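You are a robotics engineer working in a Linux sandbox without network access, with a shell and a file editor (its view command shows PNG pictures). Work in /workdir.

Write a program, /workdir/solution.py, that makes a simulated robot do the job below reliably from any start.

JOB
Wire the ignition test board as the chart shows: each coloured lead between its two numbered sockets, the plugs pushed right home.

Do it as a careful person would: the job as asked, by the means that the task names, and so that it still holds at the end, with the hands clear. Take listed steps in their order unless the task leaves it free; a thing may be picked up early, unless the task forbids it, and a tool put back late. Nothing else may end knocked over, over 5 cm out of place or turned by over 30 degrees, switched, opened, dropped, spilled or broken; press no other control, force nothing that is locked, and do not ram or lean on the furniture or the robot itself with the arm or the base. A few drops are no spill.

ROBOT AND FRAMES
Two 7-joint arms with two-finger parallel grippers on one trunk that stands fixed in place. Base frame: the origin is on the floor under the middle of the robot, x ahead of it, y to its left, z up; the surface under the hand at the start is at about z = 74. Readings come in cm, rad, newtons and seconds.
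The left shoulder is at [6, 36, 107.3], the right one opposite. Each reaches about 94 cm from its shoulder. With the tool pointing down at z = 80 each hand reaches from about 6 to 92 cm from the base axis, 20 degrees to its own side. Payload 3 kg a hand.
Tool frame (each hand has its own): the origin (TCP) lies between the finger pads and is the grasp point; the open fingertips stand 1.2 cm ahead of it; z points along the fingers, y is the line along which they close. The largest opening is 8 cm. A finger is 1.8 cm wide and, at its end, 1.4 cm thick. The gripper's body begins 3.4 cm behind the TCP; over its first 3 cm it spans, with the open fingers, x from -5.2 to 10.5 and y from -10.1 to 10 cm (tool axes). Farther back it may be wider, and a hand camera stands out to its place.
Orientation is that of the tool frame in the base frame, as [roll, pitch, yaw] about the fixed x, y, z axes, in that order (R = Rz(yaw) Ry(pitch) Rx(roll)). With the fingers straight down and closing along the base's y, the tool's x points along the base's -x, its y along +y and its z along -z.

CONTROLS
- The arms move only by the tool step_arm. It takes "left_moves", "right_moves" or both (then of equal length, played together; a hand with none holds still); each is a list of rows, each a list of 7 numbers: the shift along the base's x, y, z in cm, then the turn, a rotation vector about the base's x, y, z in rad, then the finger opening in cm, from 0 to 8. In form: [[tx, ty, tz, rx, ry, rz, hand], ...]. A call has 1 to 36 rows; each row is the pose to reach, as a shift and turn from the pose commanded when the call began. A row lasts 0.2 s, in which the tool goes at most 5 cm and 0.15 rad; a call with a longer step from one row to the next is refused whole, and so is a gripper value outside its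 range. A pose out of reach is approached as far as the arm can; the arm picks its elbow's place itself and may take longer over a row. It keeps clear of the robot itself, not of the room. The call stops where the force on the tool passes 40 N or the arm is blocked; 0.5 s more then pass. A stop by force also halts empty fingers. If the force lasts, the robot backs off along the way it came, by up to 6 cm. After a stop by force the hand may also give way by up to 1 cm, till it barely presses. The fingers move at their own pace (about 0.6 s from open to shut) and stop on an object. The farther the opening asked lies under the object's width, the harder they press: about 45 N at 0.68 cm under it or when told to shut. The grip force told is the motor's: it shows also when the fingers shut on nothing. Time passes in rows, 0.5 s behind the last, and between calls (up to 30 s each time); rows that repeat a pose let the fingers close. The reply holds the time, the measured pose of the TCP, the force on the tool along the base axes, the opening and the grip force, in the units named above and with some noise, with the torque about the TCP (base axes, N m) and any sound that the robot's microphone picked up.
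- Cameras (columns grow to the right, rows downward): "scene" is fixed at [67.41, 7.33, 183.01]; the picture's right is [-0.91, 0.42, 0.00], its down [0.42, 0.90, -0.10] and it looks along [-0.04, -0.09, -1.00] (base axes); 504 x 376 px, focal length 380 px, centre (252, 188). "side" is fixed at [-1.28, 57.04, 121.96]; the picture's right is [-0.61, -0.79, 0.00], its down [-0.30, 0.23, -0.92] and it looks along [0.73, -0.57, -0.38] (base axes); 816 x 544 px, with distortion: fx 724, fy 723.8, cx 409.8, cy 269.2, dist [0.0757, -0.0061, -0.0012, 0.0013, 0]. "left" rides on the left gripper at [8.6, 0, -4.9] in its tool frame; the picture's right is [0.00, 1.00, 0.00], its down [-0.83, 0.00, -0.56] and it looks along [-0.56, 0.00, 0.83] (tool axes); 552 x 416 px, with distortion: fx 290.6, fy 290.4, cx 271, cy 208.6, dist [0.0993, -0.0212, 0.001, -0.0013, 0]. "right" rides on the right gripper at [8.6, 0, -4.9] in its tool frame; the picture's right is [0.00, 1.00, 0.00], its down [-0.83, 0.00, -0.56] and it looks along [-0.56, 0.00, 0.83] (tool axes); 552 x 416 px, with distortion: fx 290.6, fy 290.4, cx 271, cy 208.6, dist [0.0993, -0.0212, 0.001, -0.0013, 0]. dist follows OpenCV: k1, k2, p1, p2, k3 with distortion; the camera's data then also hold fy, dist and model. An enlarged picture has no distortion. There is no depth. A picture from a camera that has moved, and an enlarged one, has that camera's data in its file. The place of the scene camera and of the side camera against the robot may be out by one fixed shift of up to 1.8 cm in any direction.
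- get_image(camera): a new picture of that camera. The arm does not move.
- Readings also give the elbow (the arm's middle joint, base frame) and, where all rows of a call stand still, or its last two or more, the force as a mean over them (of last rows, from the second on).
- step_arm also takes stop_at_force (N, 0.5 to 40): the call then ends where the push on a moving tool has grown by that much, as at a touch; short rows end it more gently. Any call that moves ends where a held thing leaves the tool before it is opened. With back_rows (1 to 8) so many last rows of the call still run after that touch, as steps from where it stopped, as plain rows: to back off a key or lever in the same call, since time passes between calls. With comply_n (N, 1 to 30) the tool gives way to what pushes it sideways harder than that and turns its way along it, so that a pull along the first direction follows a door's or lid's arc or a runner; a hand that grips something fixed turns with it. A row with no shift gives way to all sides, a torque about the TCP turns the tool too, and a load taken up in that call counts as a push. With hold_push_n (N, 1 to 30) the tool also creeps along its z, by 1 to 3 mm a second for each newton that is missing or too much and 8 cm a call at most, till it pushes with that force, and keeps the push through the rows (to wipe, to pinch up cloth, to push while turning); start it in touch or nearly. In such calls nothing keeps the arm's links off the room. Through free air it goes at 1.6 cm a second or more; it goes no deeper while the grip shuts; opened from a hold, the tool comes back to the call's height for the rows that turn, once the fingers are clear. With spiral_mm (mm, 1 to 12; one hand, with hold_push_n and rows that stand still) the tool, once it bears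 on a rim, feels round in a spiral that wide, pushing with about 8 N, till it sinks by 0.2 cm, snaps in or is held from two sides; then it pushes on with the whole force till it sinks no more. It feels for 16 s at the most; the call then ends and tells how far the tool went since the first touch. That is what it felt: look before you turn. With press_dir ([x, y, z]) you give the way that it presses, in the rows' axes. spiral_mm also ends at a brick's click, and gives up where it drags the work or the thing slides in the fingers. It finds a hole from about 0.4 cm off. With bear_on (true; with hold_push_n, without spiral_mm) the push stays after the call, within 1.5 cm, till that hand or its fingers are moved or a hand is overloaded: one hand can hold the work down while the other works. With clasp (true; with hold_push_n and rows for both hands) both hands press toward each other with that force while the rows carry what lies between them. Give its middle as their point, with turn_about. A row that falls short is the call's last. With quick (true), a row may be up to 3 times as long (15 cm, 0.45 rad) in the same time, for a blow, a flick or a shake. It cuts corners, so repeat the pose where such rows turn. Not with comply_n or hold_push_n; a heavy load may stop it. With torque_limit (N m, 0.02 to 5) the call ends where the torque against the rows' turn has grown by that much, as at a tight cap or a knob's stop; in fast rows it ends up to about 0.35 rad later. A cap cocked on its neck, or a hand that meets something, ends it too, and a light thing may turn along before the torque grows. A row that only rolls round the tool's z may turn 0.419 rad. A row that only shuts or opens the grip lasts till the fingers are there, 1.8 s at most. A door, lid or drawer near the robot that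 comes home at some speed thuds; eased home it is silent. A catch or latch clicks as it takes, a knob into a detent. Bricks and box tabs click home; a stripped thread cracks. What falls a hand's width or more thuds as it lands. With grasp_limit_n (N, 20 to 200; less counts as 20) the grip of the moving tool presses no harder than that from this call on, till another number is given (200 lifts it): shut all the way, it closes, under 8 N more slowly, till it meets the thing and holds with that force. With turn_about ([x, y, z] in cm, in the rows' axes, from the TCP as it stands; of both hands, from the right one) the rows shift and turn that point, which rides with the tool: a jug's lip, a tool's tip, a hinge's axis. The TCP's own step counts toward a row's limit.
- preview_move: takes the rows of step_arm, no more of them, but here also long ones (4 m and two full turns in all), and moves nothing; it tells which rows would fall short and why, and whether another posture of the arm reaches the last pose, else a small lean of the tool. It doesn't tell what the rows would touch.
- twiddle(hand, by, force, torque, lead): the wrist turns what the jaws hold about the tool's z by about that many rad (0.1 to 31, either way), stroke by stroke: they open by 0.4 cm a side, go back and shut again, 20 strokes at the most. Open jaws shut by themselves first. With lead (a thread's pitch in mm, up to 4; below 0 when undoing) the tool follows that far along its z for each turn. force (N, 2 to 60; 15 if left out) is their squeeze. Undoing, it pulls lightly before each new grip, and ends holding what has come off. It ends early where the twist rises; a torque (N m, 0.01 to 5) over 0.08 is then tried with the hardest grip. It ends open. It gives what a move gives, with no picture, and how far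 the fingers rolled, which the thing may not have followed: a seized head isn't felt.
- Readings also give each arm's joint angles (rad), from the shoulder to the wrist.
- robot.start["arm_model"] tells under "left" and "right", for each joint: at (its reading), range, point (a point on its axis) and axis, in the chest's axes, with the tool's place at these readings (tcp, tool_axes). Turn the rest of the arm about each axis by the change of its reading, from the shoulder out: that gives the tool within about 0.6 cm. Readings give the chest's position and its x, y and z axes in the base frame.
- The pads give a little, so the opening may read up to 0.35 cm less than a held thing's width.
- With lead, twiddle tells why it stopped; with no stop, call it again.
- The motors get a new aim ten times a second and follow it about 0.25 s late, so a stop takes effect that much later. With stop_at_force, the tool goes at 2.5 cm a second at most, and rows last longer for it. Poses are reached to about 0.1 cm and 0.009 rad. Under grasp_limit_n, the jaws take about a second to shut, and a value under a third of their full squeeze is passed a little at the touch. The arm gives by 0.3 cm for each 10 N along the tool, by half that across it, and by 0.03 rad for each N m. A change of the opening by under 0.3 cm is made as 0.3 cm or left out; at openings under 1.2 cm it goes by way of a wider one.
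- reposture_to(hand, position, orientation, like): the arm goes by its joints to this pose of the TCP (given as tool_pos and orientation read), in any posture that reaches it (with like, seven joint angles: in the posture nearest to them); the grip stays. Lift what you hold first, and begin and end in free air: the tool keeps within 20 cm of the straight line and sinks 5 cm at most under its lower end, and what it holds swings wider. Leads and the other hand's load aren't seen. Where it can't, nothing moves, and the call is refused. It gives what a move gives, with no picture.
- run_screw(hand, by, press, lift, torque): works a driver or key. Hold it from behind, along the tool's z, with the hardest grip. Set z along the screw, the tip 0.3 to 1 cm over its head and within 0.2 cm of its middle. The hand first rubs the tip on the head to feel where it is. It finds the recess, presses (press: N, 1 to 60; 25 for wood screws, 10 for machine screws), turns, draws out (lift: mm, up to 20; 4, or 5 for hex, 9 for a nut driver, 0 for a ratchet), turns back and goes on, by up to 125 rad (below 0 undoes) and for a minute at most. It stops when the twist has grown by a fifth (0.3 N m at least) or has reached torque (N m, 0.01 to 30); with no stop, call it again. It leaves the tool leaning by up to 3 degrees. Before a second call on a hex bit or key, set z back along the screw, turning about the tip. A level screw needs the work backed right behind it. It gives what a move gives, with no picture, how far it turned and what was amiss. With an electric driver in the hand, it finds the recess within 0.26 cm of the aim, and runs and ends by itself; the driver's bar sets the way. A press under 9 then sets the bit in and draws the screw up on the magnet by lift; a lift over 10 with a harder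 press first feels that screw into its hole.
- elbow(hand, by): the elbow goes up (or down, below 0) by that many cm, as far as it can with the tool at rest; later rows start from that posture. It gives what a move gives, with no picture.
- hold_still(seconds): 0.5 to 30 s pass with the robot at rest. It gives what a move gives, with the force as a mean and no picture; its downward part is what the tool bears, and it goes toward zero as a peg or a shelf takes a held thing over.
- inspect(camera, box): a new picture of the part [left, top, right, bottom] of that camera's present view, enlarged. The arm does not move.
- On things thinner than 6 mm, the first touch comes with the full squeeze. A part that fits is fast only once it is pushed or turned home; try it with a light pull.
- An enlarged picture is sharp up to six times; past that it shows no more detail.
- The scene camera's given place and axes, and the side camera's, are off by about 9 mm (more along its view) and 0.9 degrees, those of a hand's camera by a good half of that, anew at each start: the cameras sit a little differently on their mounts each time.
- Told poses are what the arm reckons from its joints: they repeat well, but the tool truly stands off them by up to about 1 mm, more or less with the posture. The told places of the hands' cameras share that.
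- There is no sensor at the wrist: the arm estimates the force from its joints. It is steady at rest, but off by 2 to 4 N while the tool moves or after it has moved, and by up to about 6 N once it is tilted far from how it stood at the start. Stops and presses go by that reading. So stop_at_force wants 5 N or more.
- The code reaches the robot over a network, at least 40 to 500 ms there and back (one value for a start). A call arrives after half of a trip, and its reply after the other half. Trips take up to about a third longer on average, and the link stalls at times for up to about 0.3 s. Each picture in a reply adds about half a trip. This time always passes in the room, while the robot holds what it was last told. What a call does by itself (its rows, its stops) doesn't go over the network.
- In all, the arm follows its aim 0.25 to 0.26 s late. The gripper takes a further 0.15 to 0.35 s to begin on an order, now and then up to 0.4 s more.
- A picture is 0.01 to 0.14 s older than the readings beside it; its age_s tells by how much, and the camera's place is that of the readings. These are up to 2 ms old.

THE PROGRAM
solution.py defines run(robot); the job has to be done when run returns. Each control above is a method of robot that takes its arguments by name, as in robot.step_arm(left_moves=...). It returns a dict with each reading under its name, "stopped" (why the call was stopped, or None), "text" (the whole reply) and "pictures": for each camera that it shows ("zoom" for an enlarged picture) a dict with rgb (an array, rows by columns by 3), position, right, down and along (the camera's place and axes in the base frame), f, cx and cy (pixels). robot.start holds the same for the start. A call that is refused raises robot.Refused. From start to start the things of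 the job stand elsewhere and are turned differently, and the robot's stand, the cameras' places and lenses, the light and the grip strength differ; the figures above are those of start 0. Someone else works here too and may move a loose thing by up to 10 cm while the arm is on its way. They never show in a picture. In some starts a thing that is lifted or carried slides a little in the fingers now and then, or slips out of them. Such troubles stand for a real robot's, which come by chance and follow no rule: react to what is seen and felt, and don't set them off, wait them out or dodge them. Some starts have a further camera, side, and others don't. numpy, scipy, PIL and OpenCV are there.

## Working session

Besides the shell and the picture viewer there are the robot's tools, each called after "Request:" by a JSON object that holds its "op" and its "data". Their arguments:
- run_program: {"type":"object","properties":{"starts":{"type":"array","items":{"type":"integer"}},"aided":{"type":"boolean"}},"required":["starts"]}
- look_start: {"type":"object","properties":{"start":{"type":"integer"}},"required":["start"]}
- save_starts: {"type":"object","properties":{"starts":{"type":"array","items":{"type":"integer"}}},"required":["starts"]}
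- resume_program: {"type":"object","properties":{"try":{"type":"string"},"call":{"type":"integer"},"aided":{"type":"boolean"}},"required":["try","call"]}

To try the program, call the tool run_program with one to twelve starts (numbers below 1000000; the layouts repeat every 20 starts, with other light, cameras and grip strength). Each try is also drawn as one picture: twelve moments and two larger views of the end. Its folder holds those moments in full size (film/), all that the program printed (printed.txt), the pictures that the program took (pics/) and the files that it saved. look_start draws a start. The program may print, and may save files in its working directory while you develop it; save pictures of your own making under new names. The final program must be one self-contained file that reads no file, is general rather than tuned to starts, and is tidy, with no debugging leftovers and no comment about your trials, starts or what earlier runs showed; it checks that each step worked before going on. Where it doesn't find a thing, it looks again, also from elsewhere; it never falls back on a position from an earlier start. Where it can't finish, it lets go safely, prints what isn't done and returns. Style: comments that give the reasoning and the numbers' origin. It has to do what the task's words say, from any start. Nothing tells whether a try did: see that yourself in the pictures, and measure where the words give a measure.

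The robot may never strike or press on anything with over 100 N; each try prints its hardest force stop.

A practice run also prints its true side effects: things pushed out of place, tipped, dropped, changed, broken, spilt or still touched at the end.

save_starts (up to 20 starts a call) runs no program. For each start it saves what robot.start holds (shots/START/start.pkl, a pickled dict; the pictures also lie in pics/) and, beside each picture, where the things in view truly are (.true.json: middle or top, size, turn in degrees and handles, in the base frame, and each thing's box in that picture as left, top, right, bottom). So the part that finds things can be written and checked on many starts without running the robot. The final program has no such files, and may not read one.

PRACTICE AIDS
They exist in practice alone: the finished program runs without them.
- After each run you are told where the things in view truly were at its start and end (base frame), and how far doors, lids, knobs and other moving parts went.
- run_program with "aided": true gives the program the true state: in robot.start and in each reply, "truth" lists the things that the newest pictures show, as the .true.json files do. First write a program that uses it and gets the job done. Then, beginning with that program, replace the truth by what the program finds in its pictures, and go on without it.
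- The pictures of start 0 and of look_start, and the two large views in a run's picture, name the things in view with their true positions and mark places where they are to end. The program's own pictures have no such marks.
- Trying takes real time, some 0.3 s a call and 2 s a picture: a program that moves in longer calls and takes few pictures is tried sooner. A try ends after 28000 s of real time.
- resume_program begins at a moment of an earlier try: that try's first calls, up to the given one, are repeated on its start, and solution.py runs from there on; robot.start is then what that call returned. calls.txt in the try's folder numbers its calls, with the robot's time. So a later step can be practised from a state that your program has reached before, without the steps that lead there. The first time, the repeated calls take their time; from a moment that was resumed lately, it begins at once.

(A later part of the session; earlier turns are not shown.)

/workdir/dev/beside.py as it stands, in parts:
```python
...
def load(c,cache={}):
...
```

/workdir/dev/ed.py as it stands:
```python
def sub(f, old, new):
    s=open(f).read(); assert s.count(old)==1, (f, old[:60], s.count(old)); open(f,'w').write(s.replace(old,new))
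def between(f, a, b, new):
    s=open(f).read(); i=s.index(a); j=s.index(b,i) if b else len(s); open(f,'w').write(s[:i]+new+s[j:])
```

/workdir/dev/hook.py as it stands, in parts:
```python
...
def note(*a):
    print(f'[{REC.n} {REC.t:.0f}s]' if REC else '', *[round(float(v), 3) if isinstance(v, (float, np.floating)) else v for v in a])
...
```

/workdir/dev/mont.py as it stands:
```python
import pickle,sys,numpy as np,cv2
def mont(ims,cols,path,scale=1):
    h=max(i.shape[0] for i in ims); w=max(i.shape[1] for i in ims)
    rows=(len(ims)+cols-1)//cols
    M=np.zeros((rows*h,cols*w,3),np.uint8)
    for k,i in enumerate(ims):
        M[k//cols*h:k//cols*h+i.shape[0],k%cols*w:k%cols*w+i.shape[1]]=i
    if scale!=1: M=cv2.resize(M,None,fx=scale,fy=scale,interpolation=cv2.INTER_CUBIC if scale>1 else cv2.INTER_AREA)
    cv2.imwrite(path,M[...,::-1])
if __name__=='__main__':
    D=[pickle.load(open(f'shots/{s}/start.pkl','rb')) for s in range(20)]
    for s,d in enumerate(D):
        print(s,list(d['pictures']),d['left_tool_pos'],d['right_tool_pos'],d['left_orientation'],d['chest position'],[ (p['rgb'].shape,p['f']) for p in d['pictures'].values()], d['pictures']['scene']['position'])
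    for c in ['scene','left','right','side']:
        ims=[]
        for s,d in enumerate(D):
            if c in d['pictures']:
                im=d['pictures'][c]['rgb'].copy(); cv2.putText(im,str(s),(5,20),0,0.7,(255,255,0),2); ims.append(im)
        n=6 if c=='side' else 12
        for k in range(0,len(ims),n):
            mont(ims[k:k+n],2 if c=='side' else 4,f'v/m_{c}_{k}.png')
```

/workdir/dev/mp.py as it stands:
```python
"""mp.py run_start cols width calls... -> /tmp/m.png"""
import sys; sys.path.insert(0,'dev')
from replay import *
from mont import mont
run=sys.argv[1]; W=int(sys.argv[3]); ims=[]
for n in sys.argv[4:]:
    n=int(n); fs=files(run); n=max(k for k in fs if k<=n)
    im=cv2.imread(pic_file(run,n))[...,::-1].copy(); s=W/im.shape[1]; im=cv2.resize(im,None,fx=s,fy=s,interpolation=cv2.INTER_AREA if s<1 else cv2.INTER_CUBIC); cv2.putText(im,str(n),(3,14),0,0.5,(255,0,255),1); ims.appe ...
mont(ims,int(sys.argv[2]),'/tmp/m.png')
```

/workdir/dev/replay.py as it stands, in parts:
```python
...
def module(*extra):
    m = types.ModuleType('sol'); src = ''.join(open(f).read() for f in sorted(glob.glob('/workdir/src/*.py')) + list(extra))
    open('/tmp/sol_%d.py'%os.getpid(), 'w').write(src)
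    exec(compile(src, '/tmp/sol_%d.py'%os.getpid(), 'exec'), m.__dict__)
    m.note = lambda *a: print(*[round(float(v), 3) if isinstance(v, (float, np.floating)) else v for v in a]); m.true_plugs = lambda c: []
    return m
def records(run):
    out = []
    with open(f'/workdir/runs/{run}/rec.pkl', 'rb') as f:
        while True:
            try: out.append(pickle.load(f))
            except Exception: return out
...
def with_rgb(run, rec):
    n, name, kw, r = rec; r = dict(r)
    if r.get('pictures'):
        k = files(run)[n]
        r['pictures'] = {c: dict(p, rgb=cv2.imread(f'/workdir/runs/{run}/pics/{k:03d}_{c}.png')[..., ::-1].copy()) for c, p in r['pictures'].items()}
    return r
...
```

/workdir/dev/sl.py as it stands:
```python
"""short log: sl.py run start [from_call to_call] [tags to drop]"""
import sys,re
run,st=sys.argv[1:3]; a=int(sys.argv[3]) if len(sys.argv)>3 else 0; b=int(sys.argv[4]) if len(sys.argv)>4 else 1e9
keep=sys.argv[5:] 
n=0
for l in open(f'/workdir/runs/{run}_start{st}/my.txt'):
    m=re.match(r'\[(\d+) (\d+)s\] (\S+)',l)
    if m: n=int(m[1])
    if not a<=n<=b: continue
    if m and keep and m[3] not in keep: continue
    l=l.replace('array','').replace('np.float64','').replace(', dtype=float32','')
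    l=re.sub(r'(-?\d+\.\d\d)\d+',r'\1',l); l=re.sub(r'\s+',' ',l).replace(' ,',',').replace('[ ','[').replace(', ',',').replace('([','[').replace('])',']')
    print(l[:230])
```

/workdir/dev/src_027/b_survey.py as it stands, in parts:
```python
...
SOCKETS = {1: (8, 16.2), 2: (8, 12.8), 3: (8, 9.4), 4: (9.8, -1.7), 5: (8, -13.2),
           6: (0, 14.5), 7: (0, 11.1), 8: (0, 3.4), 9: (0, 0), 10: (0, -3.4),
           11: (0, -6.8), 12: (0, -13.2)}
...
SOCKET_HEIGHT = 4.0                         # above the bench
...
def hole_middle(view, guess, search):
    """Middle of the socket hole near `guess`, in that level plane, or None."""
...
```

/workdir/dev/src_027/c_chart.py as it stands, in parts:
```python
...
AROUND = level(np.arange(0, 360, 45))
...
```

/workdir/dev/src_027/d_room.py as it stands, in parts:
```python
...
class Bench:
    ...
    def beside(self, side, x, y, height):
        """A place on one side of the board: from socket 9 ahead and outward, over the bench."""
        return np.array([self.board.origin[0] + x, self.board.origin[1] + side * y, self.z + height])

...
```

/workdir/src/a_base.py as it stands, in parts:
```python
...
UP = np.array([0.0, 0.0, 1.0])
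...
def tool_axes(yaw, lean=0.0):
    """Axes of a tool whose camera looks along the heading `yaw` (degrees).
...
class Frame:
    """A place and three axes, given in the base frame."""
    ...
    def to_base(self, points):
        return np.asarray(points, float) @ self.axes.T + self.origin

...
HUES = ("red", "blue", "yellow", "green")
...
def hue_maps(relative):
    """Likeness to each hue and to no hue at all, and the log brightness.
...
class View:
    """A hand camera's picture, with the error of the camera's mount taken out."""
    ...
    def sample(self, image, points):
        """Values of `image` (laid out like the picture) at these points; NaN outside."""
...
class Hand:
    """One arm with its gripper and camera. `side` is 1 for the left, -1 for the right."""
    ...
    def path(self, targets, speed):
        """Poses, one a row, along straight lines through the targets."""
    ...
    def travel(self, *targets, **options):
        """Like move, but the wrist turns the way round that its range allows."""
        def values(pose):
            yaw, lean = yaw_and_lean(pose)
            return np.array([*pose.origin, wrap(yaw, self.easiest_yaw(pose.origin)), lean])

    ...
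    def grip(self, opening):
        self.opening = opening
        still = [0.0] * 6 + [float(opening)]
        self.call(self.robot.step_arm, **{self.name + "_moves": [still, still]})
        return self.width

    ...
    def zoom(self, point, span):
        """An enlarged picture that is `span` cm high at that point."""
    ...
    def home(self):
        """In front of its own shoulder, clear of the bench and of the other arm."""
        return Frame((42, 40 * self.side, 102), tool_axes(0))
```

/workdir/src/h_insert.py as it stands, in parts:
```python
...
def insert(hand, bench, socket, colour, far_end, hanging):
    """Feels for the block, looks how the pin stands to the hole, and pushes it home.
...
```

Request:
{"op": "run_program", "data": {"starts": [3000,3001,3002,3003,3004,3005,3006,3007,3012,3014,3015,3019]}}

```text
start 3000: the program ran to its end; ended at 1429 s after 690 calls; force stops 0; side effects: none; picture: runs/028_start3000/film.png
truly, at the start (base frame, cm): red lead middle [58.0, 31.9, 74.3]; red plug middle [52.7, 21.2, 74.6], turned 167.0 degrees; red plug middle [57.8, 20.2, 74.6], turned 167.0 degrees; blue lead middle [64.4, 32.2, 74.3]; blue plug middle [66.7, 20.5, 74.6], turned 24.0 degrees; blue plug middle [71.5, 22.7, 74.6], turned 25.0 degrees; white lead middle [78.9, 35.0, 74.3]; white plug middle [78.5, 23.2, 74.6], turned -170.0 degrees; white plug middle [83.6, 24.2, 74.6], turned 10.0 degrees; yellow lead middle [61.5, -42.6, 74.3]; yellow plug middle [55.6, -32.3, 74.6], turned -163.0 degrees; yellow plug middle [60.6, -30.8, 74.6], turned 17.0 degrees; green lead middle [69.4, -43.7, 74.3]; green plug middle [68.2, -32.0, 74.6], turned 173.0 degrees; green plug middle [73.4, -32.6, 74.6], turned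 -7.0 degrees; black lead middle [85.7, -42.6, 74.3]
truly, at the end (base frame, cm): red lead middle [65.9, 2.9, 80.8]; red plug middle [63.5, 11.4, 79.2], turned 175.0 degrees; red plug middle [55.5, -1.4, 79.2], turned -158.0 degrees; blue lead middle [66.0, -0.8, 80.7]; blue plug middle [55.5, -4.9, 79.2], turned 45.0 degrees; blue plug middle [63.5, 7.9, 79.2], turned -146.0 degrees; white lead middle [61.8, 12.6, 80.0]; white plug middle [55.5, 9.7, 79.2], turned 28.0 degrees; white plug middle [63.5, 4.6, 79.2], turned -115.0 degrees; yellow lead middle [62.9, -5.2, 84.0]; yellow plug middle [63.5, -17.9, 79.2], turned -7.0 degrees; yellow plug middle [55.5, 6.3, 79.2], turned -94.0 degrees; green lead middle [61.5, -13.2, 79.5]; green plug middle [55.5, -18.0, 79.2], turned -30.0 degrees; green plug middle [55.4, -8.1, 79.2], turned -169.0 degrees; black lead middle [65.0, -14.7, 81.5]

start 3001: the program ran to its end; ended at 1189 s after 555 calls; force stops 0; side effects: none; picture: runs/028_start3001/film.png
truly, at the start (base frame, cm): red lead middle [32.9, 32.0, 74.3]; red plug middle [30.6, 20.5, 74.6], turned -179.0 degrees; red plug middle [35.8, 20.6, 74.6], turned 2.0 degrees; blue lead middle [45.4, 36.0, 74.3]; blue plug middle [39.3, 25.9, 74.6], turned 162.0 degrees; blue plug middle [44.2, 24.3, 74.6], turned 161.0 degrees; white lead middle [57.3, 35.4, 74.3]; white plug middle [54.9, 23.8, 74.6], turned -179.0 degrees; white plug middle [60.1, 23.9, 74.6], turned 1.0 degrees; yellow lead middle [29.6, -42.5, 74.3]; yellow plug middle [30.3, -30.7, 74.6], turned 164.0 degrees; yellow plug middle [35.3, -32.1, 74.6], turned -16.0 degrees; green lead middle [40.9, -43.7, 74.3]; green plug middle [41.9, -32.0, 74.6], turned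 163.0 degrees; green plug middle [46.8, -33.5, 74.6], turned -17.0 degrees; black lead middle [51.3, -39.7, 74.3]
truly, at the end (base frame, cm): red lead middle [41.6, 5.4, 80.1]; red plug middle [31.7, -0.9, 79.2], turned -174.0 degrees; red plug middle [38.6, 12.5, 79.2], turned -157.0 degrees; blue lead middle [41.4, 3.0, 79.7]; blue plug middle [32.0, -4.3, 79.2], turned -177.0 degrees; blue plug middle [38.9, 9.1, 79.2], turned -149.0 degrees; white lead middle [40.3, 12.8, 81.2]; white plug middle [39.2, 5.8, 79.2], turned -178.0 degrees; white plug middle [30.8, 10.2, 79.2], turned 12.0 degrees; yellow lead middle [40.1, -4.2, 81.4]; yellow plug middle [31.1, 6.8, 79.2], turned 55.0 degrees; yellow plug middle [41.1, -16.8, 79.2], turned 3.0 degrees; green lead middle [39.2, -12.2, 80.5]; green plug middle [32.3, -7.6, 79.2], turned 62.0 degrees; green plug middle [33.1, -17.4, 79.2], turned -17.0 degrees; black lead middle [42.3, -13.4, 81.6]

start 3002: the program ran to its end; ended at 1246 s after 553 calls; force stops 0; side effects: none; picture: runs/028_start3002/film.png
truly, at the start (base frame, cm): red lead middle [44.7, 30.4, 74.3]; red plug middle [42.8, 18.7, 74.6], turned -177.0 degrees; red plug middle [48.0, 19.1, 74.6], turned 4.0 degrees; blue lead middle [58.8, 31.4, 74.3]; blue plug middle [54.2, 20.5, 74.6], turned 170.0 degrees; blue plug middle [59.3, 19.6, 74.6], turned 170.0 degrees; white lead middle [70.7, 30.3, 74.2]; white plug middle [64.5, 20.7, 74.6], turned 153.0 degrees; white plug middle [69.2, 18.3, 74.6], turned -27.0 degrees; yellow lead middle [40.1, -47.3, 74.3]; yellow plug middle [41.5, -35.6, 74.6], turned 160.0 degrees; yellow plug middle [46.4, -37.3, 74.6], turned -19.0 degrees; green lead middle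 [51.9, -43.5, 74.3]; green plug middle [51.2, -31.7, 74.6], turned 171.0 degrees; green plug middle [56.3, -32.6, 74.6], turned -9.0 degrees; black lead middle [64.1, -47.5, 74.3]
truly, at the end (base frame, cm): red lead middle [47.7, 7.5, 82.4]; red plug middle [47.8, 9.1, 79.2], turned -151.0 degrees; red plug middle [40.7, -4.2, 79.2], turned -46.0 degrees; blue lead middle [50.9, -0.7, 80.4]; blue plug middle [48.1, 5.8, 79.2], turned -144.0 degrees; blue plug middle [40.9, -7.5, 79.2], turned -129.0 degrees; white lead middle [46.2, 10.1, 80.2]; white plug middle [40.0, 7.0, 79.2], turned 66.0 degrees; white plug middle [48.3, 2.4, 79.2], turned 53.0 degrees; yellow lead middle [49.6, -8.0, 81.9]; yellow plug middle [40.2, 3.5, 79.2], turned 21.0 degrees; yellow plug middle [49.8, -20.2, 79.2], turned -8.0 degrees; green lead middle [48.0, -18.3, 81.2]; green plug middle [41.2, -10.9, 79.2], turned -25.0 degrees; green plug middle [41.8, -20.7, 79.2], turned -12.0 degrees; black lead middle [52.4, -15.3, 82.6]

start 3003: the program ran to its end; ended at 1091 s after 529 calls; force stops 0; side effects: none; picture: runs/028_start3003/film.png
truly, at the start (base frame, cm): red lead middle [38.4, 27.2, 74.3]; red plug middle [33.1, 16.7, 74.6], turned 166.0 degrees; red plug middle [38.2, 15.4, 74.6], turned -14.0 degrees; blue lead middle [48.7, 24.8, 74.3]; blue plug middle [48.9, 13.0, 74.6], turned -167.0 degrees; blue plug middle [53.9, 14.3, 74.6], turned -167.0 degrees; white lead middle [64.0, 27.9, 74.3]; white plug middle [58.1, 17.7, 74.6], turned 162.0 degrees; white plug middle [63.0, 16.1, 74.6], turned -17.0 degrees; yellow lead middle [34.1, -50.6, 74.3]; yellow plug middle [33.1, -38.9, 74.6], turned 172.0 degrees; yellow plug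 middle [38.3, -39.6, 74.6], turned -8.0 degrees; green lead middle [45.7, -52.6, 74.3]; green plug middle [48.1, -41.0, 74.6], turned 156.0 degrees; green plug middle [52.8, -43.1, 74.6], turned -24.0 degrees; black lead middle [64.8, -50.3, 74.3]
truly, at the end (base frame, cm): red lead middle [46.4, -3.4, 79.9]; red plug middle [36.2, -8.2, 79.2], turned 175.0 degrees; red plug middle [44.4, 4.5, 79.2], turned -167.0 degrees; blue lead middle [44.0, -0.5, 81.7]; blue plug middle [44.3, 1.1, 79.2], turned -146.0 degrees; blue plug middle [36.2, -11.6, 79.2], turned -80.0 degrees; white lead middle [45.1, 5.6, 80.6]; white plug middle [36.4, 2.9, 79.2], turned -154.0 degrees; white plug middle [44.3, -2.3, 79.2], turned -3.0 degrees; yellow lead middle [44.1, -12.6, 81.4]; yellow plug middle [36.3, -0.5, 79.2], turned 16.0 degrees; yellow plug middle [44.1, -24.9, 79.2], turned -15.0 degrees; green lead middle [40.6, -22.3, 79.9]; green plug middle [36.1, -15.0, 79.2], turned 69.0 degrees; green plug middle [36.1, -24.8, 79.2], turned -169.0 degrees; black lead middle [45.8, -21.6, 81.5]

start 3004: the program ran to its end; ended at 1189 s after 546 calls; force stops 0; side effects: none; picture: runs/028_start3004/film.png
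truly, at the start (base frame, cm): red lead middle [49.0, 26.0, 74.3]; red plug middle [51.6, 14.5, 74.6], turned -155.0 degrees; red plug middle [56.3, 16.7, 74.6], turned 25.0 degrees; blue lead middle [65.2, 30.6, 74.3]; blue plug middle [62.6, 19.1, 74.6], turned 180.0 degrees; blue plug middle [67.7, 19.1, 74.6], turned 179.0 degrees; white lead middle [79.0, 31.1, 74.3]; white plug middle [72.4, 21.3, 74.6], turned 159.0 degrees; white plug middle [77.2, 19.4, 74.6], turned -21.0 degrees; yellow lead middle [50.1, -48.0, 74.3]; yellow plug middle [49.7, -36.2, 74.6], turned 169.0 degrees; yellow plug middle [54.8, -37.1, 74.6], turned -10.0 degrees; green lead middle [60.9, -46.3, 74.3]; green plug middle [62.0, -34.5, 74.6], turned 162.0 degrees; green plug middle [67.0, -36.1, 74.6], turned -18.0 degrees; black lead middle [77.2, -48.3, 74.3]
truly, at the end (base frame, cm): red lead middle [61.4, -1.3, 79.9]; red plug middle [51.8, -6.1, 79.2], turned 165.0 degrees; red plug middle [59.0, 7.2, 79.2], turned -175.0 degrees; blue lead middle [61.9, -2.3, 80.7]; blue plug middle [59.2, 3.8, 79.2], turned -151.0 degrees; blue plug middle [52.1, -9.5, 79.2], turned -44.0 degrees; white lead middle [59.5, 8.1, 79.3]; white plug middle [51.1, 5.1, 79.2], turned -146.0 degrees; white plug middle [59.4, 0.4, 79.2], turned 9.0 degrees; yellow lead middle [60.0, -10.1, 81.6]; yellow plug middle [51.3, 1.6, 79.2], turned 33.0 degrees; yellow plug middle [60.9, -22.1, 79.2], turned -12.0 degrees; green lead middle [59.1, -20.4, 81.1]; green plug middle [52.2, -12.9, 79.2], turned -26.0 degrees; green plug middle [52.9, -22.6, 79.2], turned -12.0 degrees; black lead middle [62.2, -18.8, 81.3]

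start 3005: the program ran to its end; ended at 1082 s after 542 calls; force stops 0; side effects: none; picture: runs/028_start3005/film.png
truly, at the start (base frame, cm): red lead middle [41.1, 45.6, 74.3]; red plug middle [39.4, 34.0, 74.6], turned -175.0 degrees; red plug middle [44.6, 34.4, 74.6], turned 5.0 degrees; blue lead middle [51.9, 47.0, 74.3]; blue plug middle [48.6, 35.7, 74.6], turned 176.0 degrees; blue plug middle [53.8, 35.4, 74.6], turned -3.0 degrees; white lead middle [59.2, 44.8, 74.3]; white plug middle [59.5, 33.0, 74.6], turned -166.0 degrees; white plug middle [64.5, 34.3, 74.6], turned 14.0 degrees; yellow lead middle [38.0, -30.7, 74.3]; yellow plug middle [38.8, -18.9, 74.6], turned 164.0 degrees; yellow plug middle [43.7, -20.3, 74.6], turned -16.0 degrees; green lead middle [52.2, -32.9, 74.3]; green plug middle [51.3, -21.1, 74.6], turned 172.0 degrees; green plug middle [56.5, -21.9, 74.6], turned -8.0 degrees; black lead middle [69.0, -31.0, 74.3]
truly, at the end (base frame, cm): red lead middle [51.7, 16.3, 80.0]; red plug middle [41.5, 11.2, 79.2], turned 173.0 degrees; red plug middle [49.4, 24.1, 79.2], turned -167.0 degrees; blue lead middle [51.5, 14.1, 79.9]; blue plug middle [41.5, 7.9, 79.2], turned -171.0 degrees; blue plug middle [49.4, 20.6, 79.2], turned -147.0 degrees; white lead middle [49.6, 25.4, 80.6]; white plug middle [41.4, 22.4, 79.2], turned -146.0 degrees; white plug middle [49.5, 17.3, 79.2], turned 23.0 degrees; yellow lead middle [50.0, 7.0, 81.1]; yellow plug middle [41.5, 18.9, 79.2], turned 25.0 degrees; yellow plug middle [49.6, -5.3, 79.2], turned -7.0 degrees; green lead middle [48.0, -0.2, 80.8]; green plug middle [41.5, 4.5, 79.2], turned 82.0 degrees; green plug middle [41.5, -5.4, 79.2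], turned -16.0 degrees; black lead middle [52.9, 3.8, 81.4]

start 3006: the program ran to its end; ended at 1165 s after 532 calls; force stops 0; side effects: none; picture: runs/028_start3006/film.png
truly, at the start (base frame, cm): red lead middle [40.9, 41.4, 74.3]; red plug middle [42.6, 29.7, 74.6], turned -159.0 degrees; red plug middle [47.5, 31.6, 74.6], turned 21.0 degrees; blue lead middle [53.7, 41.6, 74.3]; blue plug middle [52.9, 29.8, 74.6], turned -172.0 degrees; blue plug middle [58.0, 30.6, 74.6], turned -172.0 degrees; white lead middle [65.3, 39.5, 74.3]; white plug middle [64.4, 27.7, 74.6], turned -172.0 degrees; white plug middle [69.5, 28.5, 74.6], turned 9.0 degrees; yellow lead middle [47.6, -35.8, 74.3]; yellow plug middle [42.2, -25.2, 74.6], turned 14.0 degrees; yellow plug middle [47.3, -24.1, 74.6], turned 12.0 degrees; green lead middle [54.2, -37.2, 74.3]; green plug middle [52.1, -25.9, 74.6], turned -179.0 degrees; green plug middle [57.1, -25.5, 74.6], turned 178.0 degrees; black lead middle [62.4, -36.8, 74.3]
truly, at the end (base frame, cm): red lead middle [53.1, 10.0, 80.2]; red plug middle [42.8, 5.2, 79.2], turned 166.0 degrees; red plug middle [51.0, 17.8, 79.2], turned -174.0 degrees; blue lead middle [52.8, 7.7, 80.0]; blue plug middle [42.7, 1.8, 79.2], turned 166.0 degrees; blue plug middle [50.9, 14.4, 79.2], turned -153.0 degrees; white lead middle [51.4, 19.3, 81.2]; white plug middle [50.9, 11.0, 79.2], turned -145.0 degrees; white plug middle [43.0, 16.3, 79.2], turned 26.0 degrees; yellow lead middle [51.0, 0.2, 81.8]; yellow plug middle [50.5, -11.6, 79.2], turned -4.0 degrees; yellow plug middle [42.9, 12.9, 79.2], turned -102.0 degrees; green lead middle [49.5, -7.3, 82.3]; green plug middle [42.5, -11.4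, 79.2], turned -26.0 degrees; green plug middle [42.7, -1.6, 79.2], turned -142.0 degrees; black lead middle [53.6, -6.8, 82.2]

start 3007: the program ran to its end; ended at 1176 s after 548 calls; force stops 0; side effects: none; picture: runs/028_start3007/film.png
truly, at the start (base frame, cm): red lead middle [31.8, 44.0, 74.4]; red plug middle [32.2, 31.8, 74.6], turned -171.0 degrees; red plug middle [35.7, 33.6, 74.6], turned -171.0 degrees; blue lead middle [38.7, 41.5, 74.3]; blue plug middle [43.2, 30.6, 74.6], turned 31.0 degrees; blue plug middle [47.5, 33.5, 74.6], turned 36.0 degrees; white lead middle [59.8, 44.0, 74.3]; white plug middle [56.0, 32.8, 74.6], turned 174.0 degrees; white plug middle [61.1, 32.2, 74.6], turned -6.0 degrees; yellow lead middle [34.6, -31.7, 74.3]; yellow plug middle [30.7, -20.5, 74.6], turned -174.0 degrees; yellow plug middle [35.9, -20.0, 74.6], turned 7.0 degrees; green lead middle [46.0, -33.4, 74.3]; green plug middle [42.8, -22.1, 74.6], turned -177.0 degrees; green plug middle [48.0, -21.8, 74.6], turned 3.0 degrees; black lead middle [53.4, -34.6, 74.3]
truly, at the end (base frame, cm): red lead middle [41.3, 12.1, 80.7]; red plug middle [31.8, 8.6, 79.2], turned 27.0 degrees; red plug middle [40.0, 21.3, 79.2], turned -168.0 degrees; blue lead middle [41.2, 9.9, 81.6]; blue plug middle [31.9, 5.2, 79.2], turned 85.0 degrees; blue plug middle [39.9, 17.9, 79.2], turned -150.0 degrees; white lead middle [35.1, 22.8, 79.1]; white plug middle [32.0, 19.8, 79.2], turned -20.0 degrees; white plug middle [39.9, 14.5, 79.2], turned 5.0 degrees; yellow lead middle [41.2, 4.8, 82.1]; yellow plug middle [32.0, 16.3, 79.2], turned 34.0 degrees; yellow plug middle [39.6, -8.1, 79.2], turned -11.0 degrees; green lead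 middle [38.0, -3.2, 79.7]; green plug middle [31.6, -8.0, 79.2], turned -18.0 degrees; green plug middle [31.7, 1.9, 79.2], turned -150.0 degrees; black lead middle [42.5, -3.5, 82.7]

start 3012: the program ran to its end; ended at 1162 s after 557 calls; force stops 0; side effects: none; picture: runs/028_start3012/film.png
truly, at the start (base frame, cm): red lead middle [35.2, 32.2, 74.3]; red plug middle [29.7, 21.7, 74.6], turned 165.0 degrees; red plug middle [34.7, 20.4, 74.6], turned -15.0 degrees; blue lead middle [43.9, 31.1, 74.3]; blue plug middle [40.2, 19.9, 74.6], turned 174.0 degrees; blue plug middle [45.3, 19.4, 74.6], turned 174.0 degrees; white lead middle [54.8, 28.7, 74.3]; white plug middle [54.1, 16.9, 74.6], turned -171.0 degrees; white plug middle [59.3, 17.7, 74.6], turned 10.0 degrees; yellow lead middle [36.2, -44.8, 74.3]; yellow plug middle [29.5, -35.1, 74.6], turned -158.0 degrees; yellow plug middle [34.3, -33.2, 74.6], turned 23.0 degrees; green lead middle [47.2, -44.4, 74.3]; green plug middle [43.4, -33.2, 74.6], turned -174.0 degrees; green plug middle [48.5, -32.7, 74.6], turned 6.0 degrees; black lead middle [54.8, -46.6, 74.3]
truly, at the end (base frame, cm): red lead middle [42.4, -0.8, 80.3]; red plug middle [32.1, -6.5, 79.2], turned 172.0 degrees; red plug middle [40.0, 6.4, 79.2], turned -173.0 degrees; blue lead middle [42.1, -3.4, 80.1]; blue plug middle [32.1, -9.9, 79.2], turned -179.0 degrees; blue plug middle [40.0, 3.0, 79.2], turned -157.0 degrees; white lead middle [41.8, 5.1, 82.5]; white plug middle [32.0, 4.7, 79.2], turned 27.0 degrees; white plug middle [40.0, -0.4, 79.2], turned -16.0 degrees; yellow lead middle [40.6, -10.0, 81.3]; yellow plug middle [32.0, 1.2, 79.2], turned 35.0 degrees; yellow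 plug middle [40.3, -23.0, 79.2], turned 3.0 degrees; green lead middle [33.5, -22.8, 79.3]; green plug middle [32.3, -23.1, 79.2], turned -164.0 degrees; green plug middle [32.2, -13.2, 79.2], turned -143.0 degrees; black lead middle [38.9, -20.2, 80.8]

start 3014: the program ran to its end; ended at 1072 s after 535 calls; force stops 0; side effects: none; picture: runs/028_start3014/film.png
truly, at the start (base frame, cm): red lead middle [36.0, 38.4, 74.5]; red plug middle [29.5, 28.8, 74.6], turned -27.0 degrees; red plug middle [33.9, 26.8, 74.6], turned -29.0 degrees; blue lead middle [38.4, 36.2, 74.4]; blue plug middle [41.8, 24.7, 74.6], turned -149.0 degrees; blue plug middle [46.2, 27.5, 74.6], turned -154.0 degrees; white lead middle [49.9, 38.6, 74.3]; white plug middle [51.0, 26.9, 74.6], turned -162.0 degrees; white plug middle [55.9, 28.5, 74.6], turned 18.0 degrees; yellow lead middle [29.6, -38.1, 74.3]; yellow plug middle [30.4, -26.4, 74.6], turned 163.0 degrees; yellow plug middle [35.4, -27.8, 74.6], turned -16.0 degrees; green lead middle [47.6, -35.6, 74.3]; green plug middle [41.9, -25.4, 74.6], turned -162.0 degrees; green plug middle [46.8, -23.8, 74.6], turned 18.0 degrees; black lead middle [55.0, -36.2, 74.3]
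truly, at the end (base frame, cm): red lead middle [42.2, 8.4, 80.2]; red plug middle [32.2, 3.6, 79.2], turned 177.0 degrees; red plug middle [40.3, 16.3, 79.2], turned -174.0 degrees; blue lead middle [42.6, 5.9, 80.5]; blue plug middle [32.2, 0.2, 79.2], turned 128.0 degrees; blue plug middle [40.2, 12.9, 79.2], turned -163.0 degrees; white lead middle [40.7, 17.4, 79.5]; white plug middle [32.2, 14.8, 79.2], turned -141.0 degrees; white plug middle [40.2, 9.5, 79.2], turned -2.0 degrees; yellow lead middle [41.2, -0.5, 82.3]; yellow plug middle [32.2, 11.3, 79.2], turned 34.0 degrees; yellow plug middle [40.1, -13.0, 79.2], turned -14.0 degrees; green lead middle [39.5, -9.5, 81.6]; green plug middle [32.1, -13.0, 79.2], turned -18.0 degrees; green plug middle [32.2, -3.2, 79.2], turned -41.0 degrees; black lead middle [43.0, -8.4, 82.6]

start 3015: the program ran to its end; ended at 1290 s after 561 calls; force stops 0; side effects: none; picture: runs/028_start3015/film.png
truly, at the start (base frame, cm): red lead middle [37.1, 23.2, 74.3]; red plug middle [36.0, 11.4, 74.6], turned -172.0 degrees; red plug middle [41.2, 12.1, 74.6], turned 8.0 degrees; blue lead middle [55.5, 23.1, 74.3]; blue plug middle [48.7, 13.4, 74.6], turned 157.0 degrees; blue plug middle [53.5, 11.4, 74.6], turned -22.0 degrees; white lead middle [63.6, 24.2, 74.3]; white plug middle [59.3, 13.1, 74.6], turned 171.0 degrees; white plug middle [64.4, 12.4, 74.6], turned -9.0 degrees; yellow lead middle [40.8, -54.1, 74.3]; yellow plug middle [35.8, -43.4, 74.6], turned -167.0 degrees; yellow plug middle [40.8, -42.2, 74.6], turned 13.0 degrees; green lead middle [50.3, -50.3, 74.3]; green plug middle [45.8, -39.4, 74.6], turned -170.0 degrees; green plug middle [50.9, -38.5, 74.6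], turned 10.0 degrees; black lead middle [64.0, -50.8, 74.3]
truly, at the end (base frame, cm): red lead middle [42.4, -0.1, 81.8]; red plug middle [43.1, 1.7, 79.2], turned -143.0 degrees; red plug middle [35.4, -11.4, 79.2], turned -74.0 degrees; blue lead middle [45.6, -9.5, 80.0]; blue plug middle [43.2, -1.8, 79.2], turned -161.0 degrees; blue plug middle [35.5, -14.7, 79.2], turned -64.0 degrees; white lead middle [44.4, 1.7, 80.2]; white plug middle [35.1, -0.2, 79.2], turned -164.0 degrees; white plug middle [43.3, -5.2, 79.2], turned 14.0 degrees; yellow lead middle [44.5, -15.1, 82.0]; yellow plug middle [35.2, -3.7, 79.2], turned 35.0 degrees; yellow plug middle [43.9, -27.7, 79.2], turned -11.0 degrees; green lead middle [37.5, -27.7, 79.3]; green plug middle [35.9, -28.0, 79.2], turned 175.0 degrees; green plug middle [35.7, -18.1, 79.2], turned -128.0 degrees; black lead middle [42.7, -25.0, 81.2]

start 3019: the program ran to its end; ended at 1169 s after 553 calls; force stops 0; side effects: none; picture: runs/028_start3019/film.png
truly, at the start (base frame, cm): red lead middle [35.2, 24.6, 74.3]; red plug middle [33.1, 13.1, 74.6], turned -178.0 degrees; red plug middle [38.3, 13.2, 74.6], turned 2.0 degrees; blue lead middle [49.1, 25.0, 74.3]; blue plug middle [44.9, 14.0, 74.6], turned 171.0 degrees; blue plug middle [50.0, 13.3, 74.6], turned 171.0 degrees; white lead middle [65.9, 25.4, 74.2]; white plug middle [60.6, 15.1, 74.6], turned 162.0 degrees; white plug middle [65.5, 13.4, 74.6], turned -18.0 degrees; yellow lead middle [40.1, -53.2, 74.4]; yellow plug middle [35.0, -42.6, 74.6], turned 12.0 degrees; yellow plug middle [39.9, -41.3, 74.6], turned 1.0 degrees; green lead middle [43.3, -49.3, 74.3]; green plug middle [46.1, -37.8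, 74.6], turned 154.0 degrees; green plug middle [50.7, -40.2, 74.6], turned 156.0 degrees; black lead middle [62.7, -52.2, 74.3]
truly, at the end (base frame, cm): red lead middle [47.5, -6.3, 80.0]; red plug middle [37.5, -10.5, 79.2], turned 172.0 degrees; red plug middle [46.0, 2.0, 79.2], turned -166.0 degrees; blue lead middle [48.0, -7.8, 81.0]; blue plug middle [45.9, -1.3, 79.2], turned -147.0 degrees; blue plug middle [37.5, -13.8, 79.2], turned -70.0 degrees; white lead middle [45.6, 3.6, 80.5]; white plug middle [37.9, 0.7, 79.2], turned -75.0 degrees; white plug middle [45.7, -4.8, 79.2], turned -13.0 degrees; yellow lead middle [45.7, -15.4, 82.5]; yellow plug middle [37.8, -2.8, 79.2], turned 34.0 degrees; yellow plug middle [45.0, -27.3, 79.2], turned -12.0 degrees; green lead middle [42.1, -23.2, 80.3]; green plug middle [37.3, -17.2, 79.2], turned 157.0 degrees; green plug middle [36.9, -27.1, 79.2], turned -178.0 degrees; black lead middle [46.5, -24.2, 81.5]
```

```bash
cd /workdir; rm -rf dev/src_028; cp -r src dev/src_028; grep -E "lead:|CAUGHT|heard: (pop|thud|c)|come out|Not done|All twelve|REACH|UNFOLD|push False|CRASH|Trace" runs/028_*/my.txt | cut -c10-170; python3 - <<'E'
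import glob,re,numpy as np
P=[]
for d in sorted(glob.glob('/workdir/runs/028_*')):
    for l in open(d+'/my.txt'):
        m=re.match(r'\[(\d+) \d+s\] push (\w+) (\S+) \[.*?\] (\S+) (\S+)',l)
        if m and m[2]=='True': P.append((float(m[3]),float(m[4]),float(m[5])))
        if m and m[2]=='True' and (float(m[3])<.89 or float(m[4])<.85): print(d[-9:],l[:90].strip())
P=np.array(P); print(len(P),np.percentile(P,[0,1,5,50,95],axis=0))
E
python3 - <<'E'
import sys,glob; sys.path.insert(0,'/workdir/dev')
from mont import mont
import cv2
print(sorted(glob.glob('/workdir/runs/028_start3000/film/*')))
E
```

```text
start3000/my.txt:white lead: the fingers missed the white plug
start3000/my.txt:The red plug has come out of socket 1.
start3000/my.txt:[602 1243s] HEARD heard: pop [55.54 -1.34 82.05] 1.1
start3000/my.txt:[603 1247s] HEARD heard: pop [ 55.54  -1.4  121.97] 1.1
start3000/my.txt:All twelve plugs are home.
start3001/my.txt:All twelve plugs are home.
start3002/my.txt:All twelve plugs are home.
start3003/my.txt:All twelve plugs are home.
start3004/my.txt:[123 266s] CAUGHT [ 49.194 -11.159  91.66 ]
start3004/my.txt:[284 617s] CAUGHT [56.971 -1.658 91.7  ]
start3004/my.txt:All twelve plugs are home.
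start3005/my.txt:All twelve plugs are home.
start3006/my.txt:All twelve plugs are home.
start3007/my.txt:All twelve plugs are home.
start3012/my.txt:All twelve plugs are home.
start3014/my.txt:All twelve plugs are home.
start3015/my.txt:All twelve plugs are home.
start3019/my.txt:[487 1035s] push False 0.21 [-0.106  0.06  -0.21 ] 0.02 0.583 [-4.4 -0.7 -0.5] 1.1 []
start3019/my.txt:All twelve plugs are home.
start3000 [260 530s] push True 0.8 [-0.03  -0.022 -0.8  ] 0.8 0.66 [-0.3  0.9  2.3] 1.12 []
start3000 [424 872s] push True 0.95 [-0.017  0.011 -0.95 ] 0.77 0.524 [ 0.   1.  -0.5] 1.13 []
start3000 [612 1271s] push True 0.93 [-0.002 -0.003 -0.93 ] 0.845 0.659 [1.8 0.3 2.6] 1.1 []
start3001 [197 415s] push True 0.91 [ 0.013 -0.072 -0.91 ] 0.83 0.616 [-1.2  3.3  0.6] 1.09 []
start3001 [495 1056s] push True 0.89 [ 0.029 -0.044 -0.89 ] 0.515 0.549 [-3.  -0.8  4.2] 1.09 []
start3003 [273 555s] push True 0.95 [-0.037 -0.078 -0.95 ] 0.53 0.566 [-1.1 -2.9 -0.7] 1.11 []
start3003 [470 968s] push True 0.95 [-0.043  0.002 -0.95 ] 0.335 0.541 [1.2 0.8 5.4] 1.09 []
start3004 [487 1061s] push True 0.96 [ 0.078 -0.016 -0.96 ] 0.605 0.702 [ 1.1 -1.2  1.7] 1.12 []
start3006 [401 877s] push True 0.95 [-0.025 -0.023 -0.95 ] 0.44 0.606 [-0.5 -1.9 -0.4] 1.08 []
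start3006 [512 1123s] push True 0.95 [-0.049 -0.008 -0.95 ] 0.47 0.539 [-2.  -1.9  1.1] 1.08 []
start3019 [493 1042s] push True 1.099 [ 0.09  -0.002 -1.1  ] 0.47 0.578 [ 0.7 -0.9  0.1] 1.1 []
147 [[0.8    0.335  0.524 ]
 [0.89   0.4538 0.528 ]
 [0.9086 0.779  0.5455]
 [0.94   0.935  0.622 ]
 [1.0903 0.98   0.7002]]
['/workdir/runs/028_start3000/film/00_0s.png', '/workdir/runs/028_start3000/film/01_40s.png', '/workdir/runs/028_start3000/film/02_98s.png', '/workdir/runs/028_start3000/film/03_143s.png', '/workdir/runs/028_start3000/film/04_232s.png', '/workdir/runs/028_start3000/film/05_330s.png', '/workdir/runs/028_start3000/film/06_518s.png', '/workdir/runs/028_start3000/film/07_716s.png', '/workdir/runs/028_start3000/film/08_886s.png', '/workdir/runs/028_start3000/film/09_1037s.png', '/workdir/runs/028_start3000/film/10_1281s.png', '/workdir/runs/028_start3000/film/11_1429s.png']
```

```bash
cd /workdir && python3 dev/sl.py 028 3000 570 615 | cut -c1-200; python3 dev/sl.py 028 3000 195 275 | cut -c1-200; grep -n "inspect" runs/028_start3000/calls.txt | awk -F'[: ]' '$2>570 && $2<600' 
```

```text
[574 1189s] checked [2,3,4,5,6,7,8,9,10,11,12] 
[577 1196s] elbow left 5.56 1.04 [0.24,0.32,0.03,2.01,-0.57,1.02,-0.93] 
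[581 1201s] plugs red [] [] [] 
[581 1201s] landing 11.0 0.0 
[587 1212s] plugs red [] [] [] 
[587 1212s] share left ['red'] 
[593 1222s] plugs red [] [] [] 
[598 1227s] plugs red [] [0.53] [] 
[598 1227s] grasps [] 0 
[598 1227s] landing 11.0 0.0 
[598 1227s] yaws 8 12 [(0.04,10),(0.11,0),(0.22,-10),(0.69,-20)] 30 
[601 1240s] retaken 1.1 [-0.00 0.03 0.03] [-1. -1.3 0.9] 
[602 1243s] HEARD heard: pop [55.54 -1.34 82.05] 1.1 
[603 1247s] HEARD heard: pop [55.54 -1.4 121.97] 1.1 
[603 1247s] yaws 1 12 [(0.04,10),(0.17,0),(0.38,-10),(0.85,-20)] 30 
[608 1264s] tip [-0.07 0. 0. ] [-0.19 -0.01 -0.06] 0.06 1.95 0.57 1.1 [] 
[609 1267s] body {'red': 1.0} -1.10 
[611 1271s] HEARD heard: snap [63.64 11.45 80.09] 1.1 
[612 1271s] push True 0.93 [-0.00 -0.00 -0.93 ] 0.84 0.65 [1.8 0.3 2.6] 1.1 [] 
[203 418s] plugs white [([82.01,23.73,300.,0.,0. ],[0.98,0.99]),([85.95,24.63,291.,0.,0. ],[0.96,0.99])] [0.97,0.99,0.98,0.97,0.97,0.61,0.58] [] 
[203 418s] grasps [] 0 
[203 418s] landing 11.0 0.0 
[203 418s] cord grasp -0.02 ((13.39),3.0) 
[209 429s] cord [75.91 38.18 75.46] ((-75.0),(0.0)) 75.38 0.27 [0.2 0.4 1.3] 
[218 449s] plugs white [([76.54,22.84,327.,10.5,0. ],[0.99,0.99]),([71.4,25.99,273.,0.,0. ],[0.87,0.91])] [0.89,0.99,0.99,0.89,0.63] [] 
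[218 449s] grasps [((-0.25),1),((-0.21),0)] 0 
[218 449s] landing 11.0 0.00 
[220 452s] close [71.35 25.99 274.5 4. 0. ] [0.88 0.90 0.63] [71.35 25.99 74.7 ] [] 
[224 459s] picked 0.00 0.23 [71.77 26.1 76.44] [3.8 0.4 16.3] 
white lead: the fingers missed the white plug 
[224 459s] TROUBLE [71.77 26.1 76.44] 0.23 
[231 469s] plugs white [([74.45,22.25,303.75,13.5,0. ],[0.99,0.99]),([70.67,25.97,263.25,0.,0. ],[0.88,0.88])] [0.99,0.88,0.72,0.98,0.99,0.52,0.65] [] 
[231 469s] grasps [((-0.30),0),((-0.15),1)] 1 
[231 469s] landing 11.0 0.00 
[233 472s] close [70.66 25.97 263.25 1. 0. ] [0.87 0.87 0.83] [70.66 25.97 74.63] [] 
[237 478s] picked 0.09 1.06 [70.74 26.07 75.59] [0.7 -1.6 3.8] 
[241 487s] meet [66.81 15.25 118.01] [] 
[243 491s] pin 0.41 [0.2 -0.6 -1.4] [-0.7 -1.4 -2.4] 1.06 
[248 501s] regripped 1.13 [-2. -0.4 -0.7] [-0.9 -0.1 -2.1] 0.04 
[250 506s] yaws 6 12 [(-0.58,30),(-0.58,40),(-0.47,20),(-0.47,50)] 53 
[255 522s] tip [-0.03 -0.02 0. ] [0.04 0.01 0.18] -0.18 3.3 0.57 1.12 [] 
[259 530s] HEARD heard: snap [55.47 9.7 79.97] 1.12 
[260 530s] push True 0.8 [-0.03 -0.02 -0.8 ] 0.8 0.66 [-0.3 0.9 2.3] 1.12 [] 
[265 536s] push True 1.32 [0.04 -0.03 -1.14 ] 0.86 0.68 [0.8 -0.6 0.1] 1.13 [] 
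[272 554s] elbow left 5.46 0.86 [0.26,0.33,0.00,2.01,-0.55,1.02,-0.94] 
[275 556s] plugs white [([66.32,31.76,66.,7.5,0. ],[0.98,0.99])] [0.98,0.99] [] 
[275 556s] grasps [((-0.32),0)] 0 
[275 556s] landing 11.0 0.00 
571:571 1184.5 s inspect
573:573 1186.2 s inspect
```

```bash
cd /workdir && grep -n "inspect" runs/028_start3000/calls.txt | awk -F'[: ]' '$2>555 && $2<600'; python3 dev/mp.py 028_start3000 2 760 $(grep -n "inspect" runs/028_start3000/calls.txt | awk -F'[: ]' '$2>560 && $2<600 {print $2}')
```

```text
564:564 1172.4 s inspect
566:566 1174.1 s inspect
571:571 1184.5 s inspect
573:573 1186.2 s inspect
```

View /tmp/m.png

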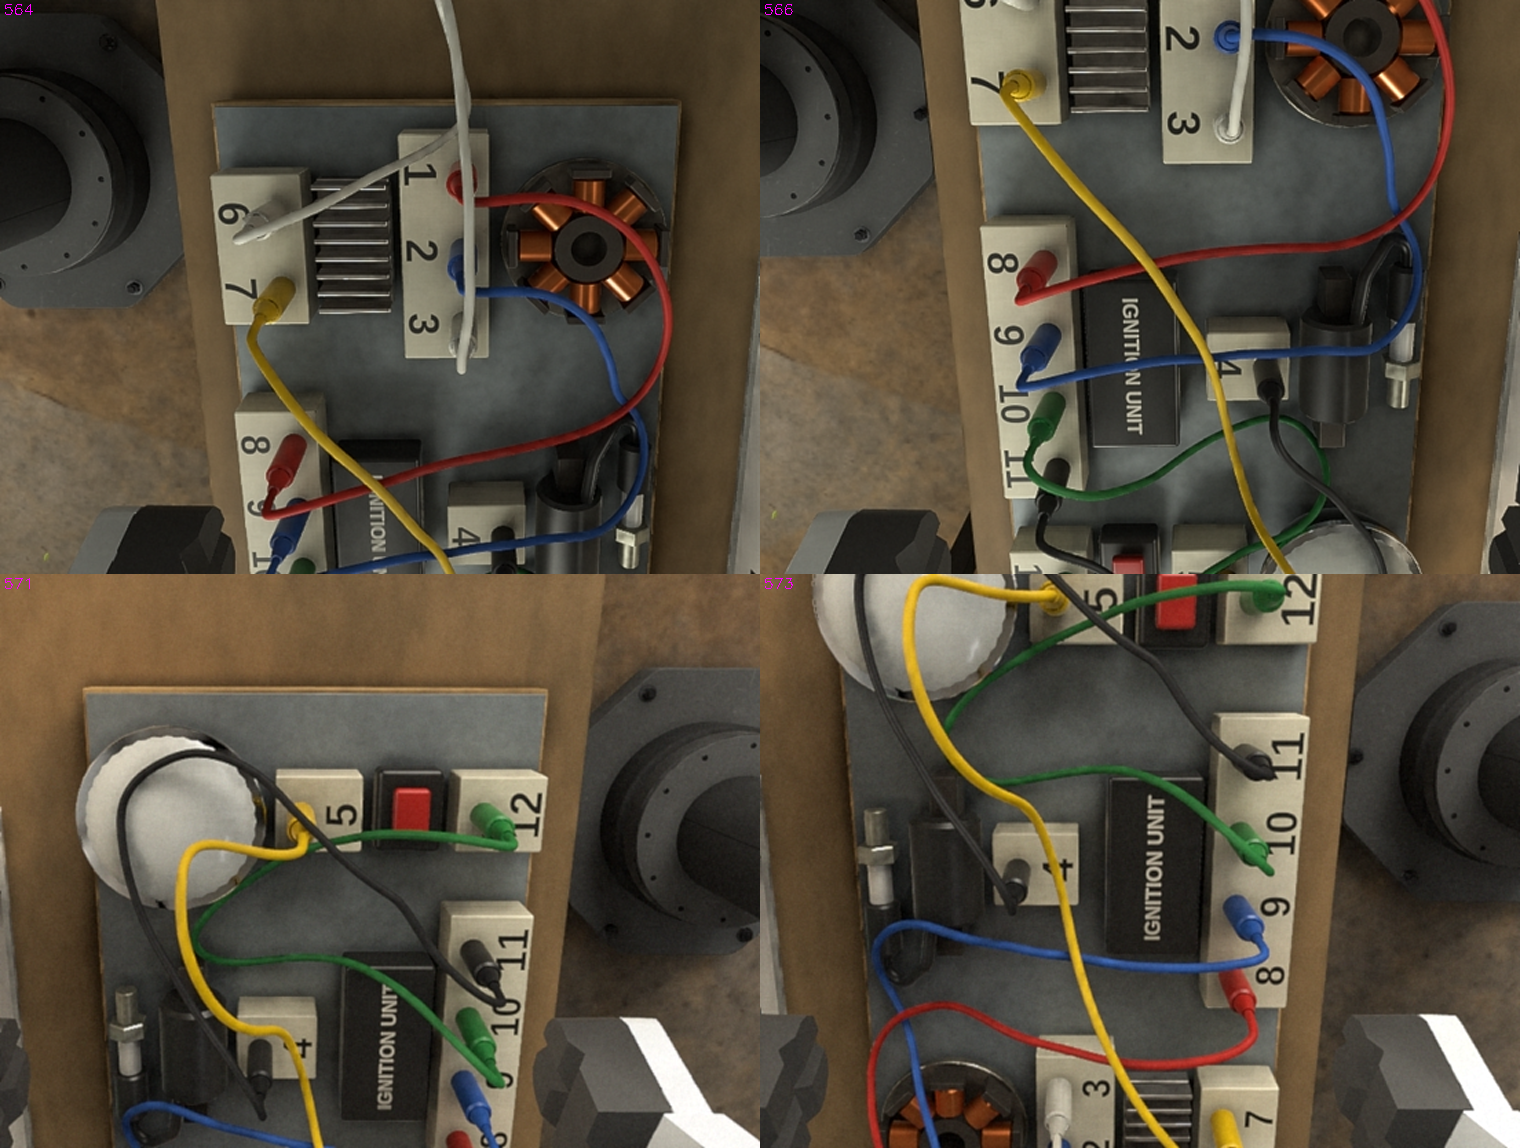

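```bash
cd /workdir && python3 - <<'E'
import sys; sys.path.insert(0,'dev')
from ed import *
f='src/h_insert.py'
between(f,"def check_sockets(",None,'''def hue_share(view, hole, colour):
    """How much of the outline of a plug in that hole shows its hue; NaN if out of view.

    The outline is three cords wide, so one that crosses over it leaves most of it.
    """
    body = view.sample(view.rgb, np.linspace(hole + 0.5 * UP, hole + 2.3 * UP, 7)[:, None]
                       + 0.4 * AROUND)
    return hue_maps(body / view.hand.cream)[0][colour].mean()


def shows_hole(view, hole):
    """A shaded plug can pass for a hole, but the ring round it is under half as bright
    as the blocks, and that of a hole over two thirds."""
    middle = hole_middle(view, hole, 0.4)
    return middle is not None and view.sample(
        view.rgb, middle + 0.6 * AROUND).mean(axis=1).min() > 0.6 * view.hand.cream.mean()


def check_sockets(hands, bench):
    """Looks at the board from above, and forgets the plugs that are no longer in."""
    views = []
    for hand in hands:
        for x, y in ((7, 32), (12, 18), (8, 14), (7, 5)):
            pose = Frame(bench.beside(hand.side, x, y, 25), tool_axes(-90 * hand.side, -20))
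            hand.travel(pose, pose)
            if y > 20:
                hand.grip(8)    # anything caught in the fingers falls on bare wood
            else:
                views.append(hand.zoom(bench.beside(hand.side, 4, y - 3, SOCKET_HEIGHT), 26))
        hand.travel(hand.home())
        hand.sounds.clear()
    for socket, seat in list(bench.seated.items()):
        hole = bench.hole(socket)
        hue_gone = seat.colour in HUES and np.fmax.reduce(
            [hue_share(view, hole, seat.colour) for view in views]) < 0.3
        if hue_gone or any(shows_hole(view, hole) for view in views):
            print(f"The {seat.colour} plug has come out of socket {socket}.")
            del bench.seated[socket]
    note("checked", sorted(bench.seated))
''')
E
cat > dev/chk.py <<'E'
import sys,re,glob,os,pickle; sys.path.insert(0,'/workdir/dev')
from replay import *
import multiprocessing as mp
m=module()
COL={1:'red',8:'red',2:'blue',9:'blue',7:'yellow',5:'yellow',10:'green',12:'green'}
def work(d):
    run=os.path.basename(d); out=[]
    recs=records(run); o,ax,err,cream,co,cax=pickle.load(open(d+'/cal.pkl','rb'))
    for l in open(d+'/my.txt'):
        k=re.match(r'\[(\d+) \d+s\] checked (.*)',l)
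        if not k: continue
        n=int(k[1]); seated=eval(k[2]); views=[]
        for r in recs[max(0,n-22):n+1]:
            if r[1]=='inspect':
                h=r[2]['camera']; last=next(x[3] for x in recs[r[0]::-1] if 'left_tool_pos' in x[3])
                if last[h+'_tool_pos'][2]<96: continue
                hand=m.Hand.__new__(m.Hand); hand.name=h; hand.reading=last; hand.mount_error=np.array(err[h]); hand.cream=cream[h]
                views.append(m.View(list(with_rgb(run,r)['pictures'].values())[0],hand))
        for s,c in COL.items():
            hole=m.Frame(o,ax).to_base((*m.SOCKETS[s],0)); v=[m.hue_share(x,hole,c) for x in views]
            out.append((run,n,s,s in seated,float(np.fmax.reduce(v)),np.round(v,2)))
    return out
if __name__=='__main__':
    with mp.Pool(6) as p: O=sum(p.map(work,sorted(sum([glob.glob(f'/workdir/runs/{r}_*') for r in sys.argv[1:]],[]))),[])
    I=sorted([o for o in O if o[3]],key=lambda o:o[4]); N=sorted([o for o in O if not o[3]],key=lambda o:-o[4])
    print(len(I),len(N))
    for o in I[:8]+N[:8]: print(*o)
E
python3 dev/chk.py 016 020 024 027 028 2>&1 | tail -20
```

```text
399 9
028_start3000 631 2 True 0.29463404417037964 [0.29 0.29  nan  nan]
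028_start3000 690 2 True 0.4656240940093994 [0.34 0.47  nan  nan]
027_start2013 579 1 True 0.5679046511650085 [0.57  nan  nan  nan]
024_start1006 544 2 True 0.6807371973991394 [0.68 0.54  nan  nan]
028_start3012 557 5 True 0.7299782633781433 [ nan  nan 0.38 0.73]
020_start1039 790 2 True 0.7375549077987671 [0.74 0.5   nan  nan]
027_start2009 547 5 True 0.7511359453201294 [ nan  nan 0.75 0.62]
024_start1000 574 5 True 0.7602894902229309 [ nan  nan 0.68 0.76]
016_start1010 541 8 False 0.9969263076782227 [1.   0.98  nan 0.63]
028_start3000 574 1 False 0.3619394600391388 [0.36  nan  nan  nan]
016_start1010 599 8 False 0.0 [ 0.  0. nan  0.]
016_start1019 458 7 False 0.0 [nan nan  0.  0.]
020_start1039 673 7 False 0.0 [ 0.  0. nan nan]
020_start1039 673 5 False 0.0 [nan nan  0.  0.]
020_start1039 790 7 False 0.0 [ 0.  0. nan nan]
020_start1039 790 5 False 0.0 [nan nan  0.  0.]
```

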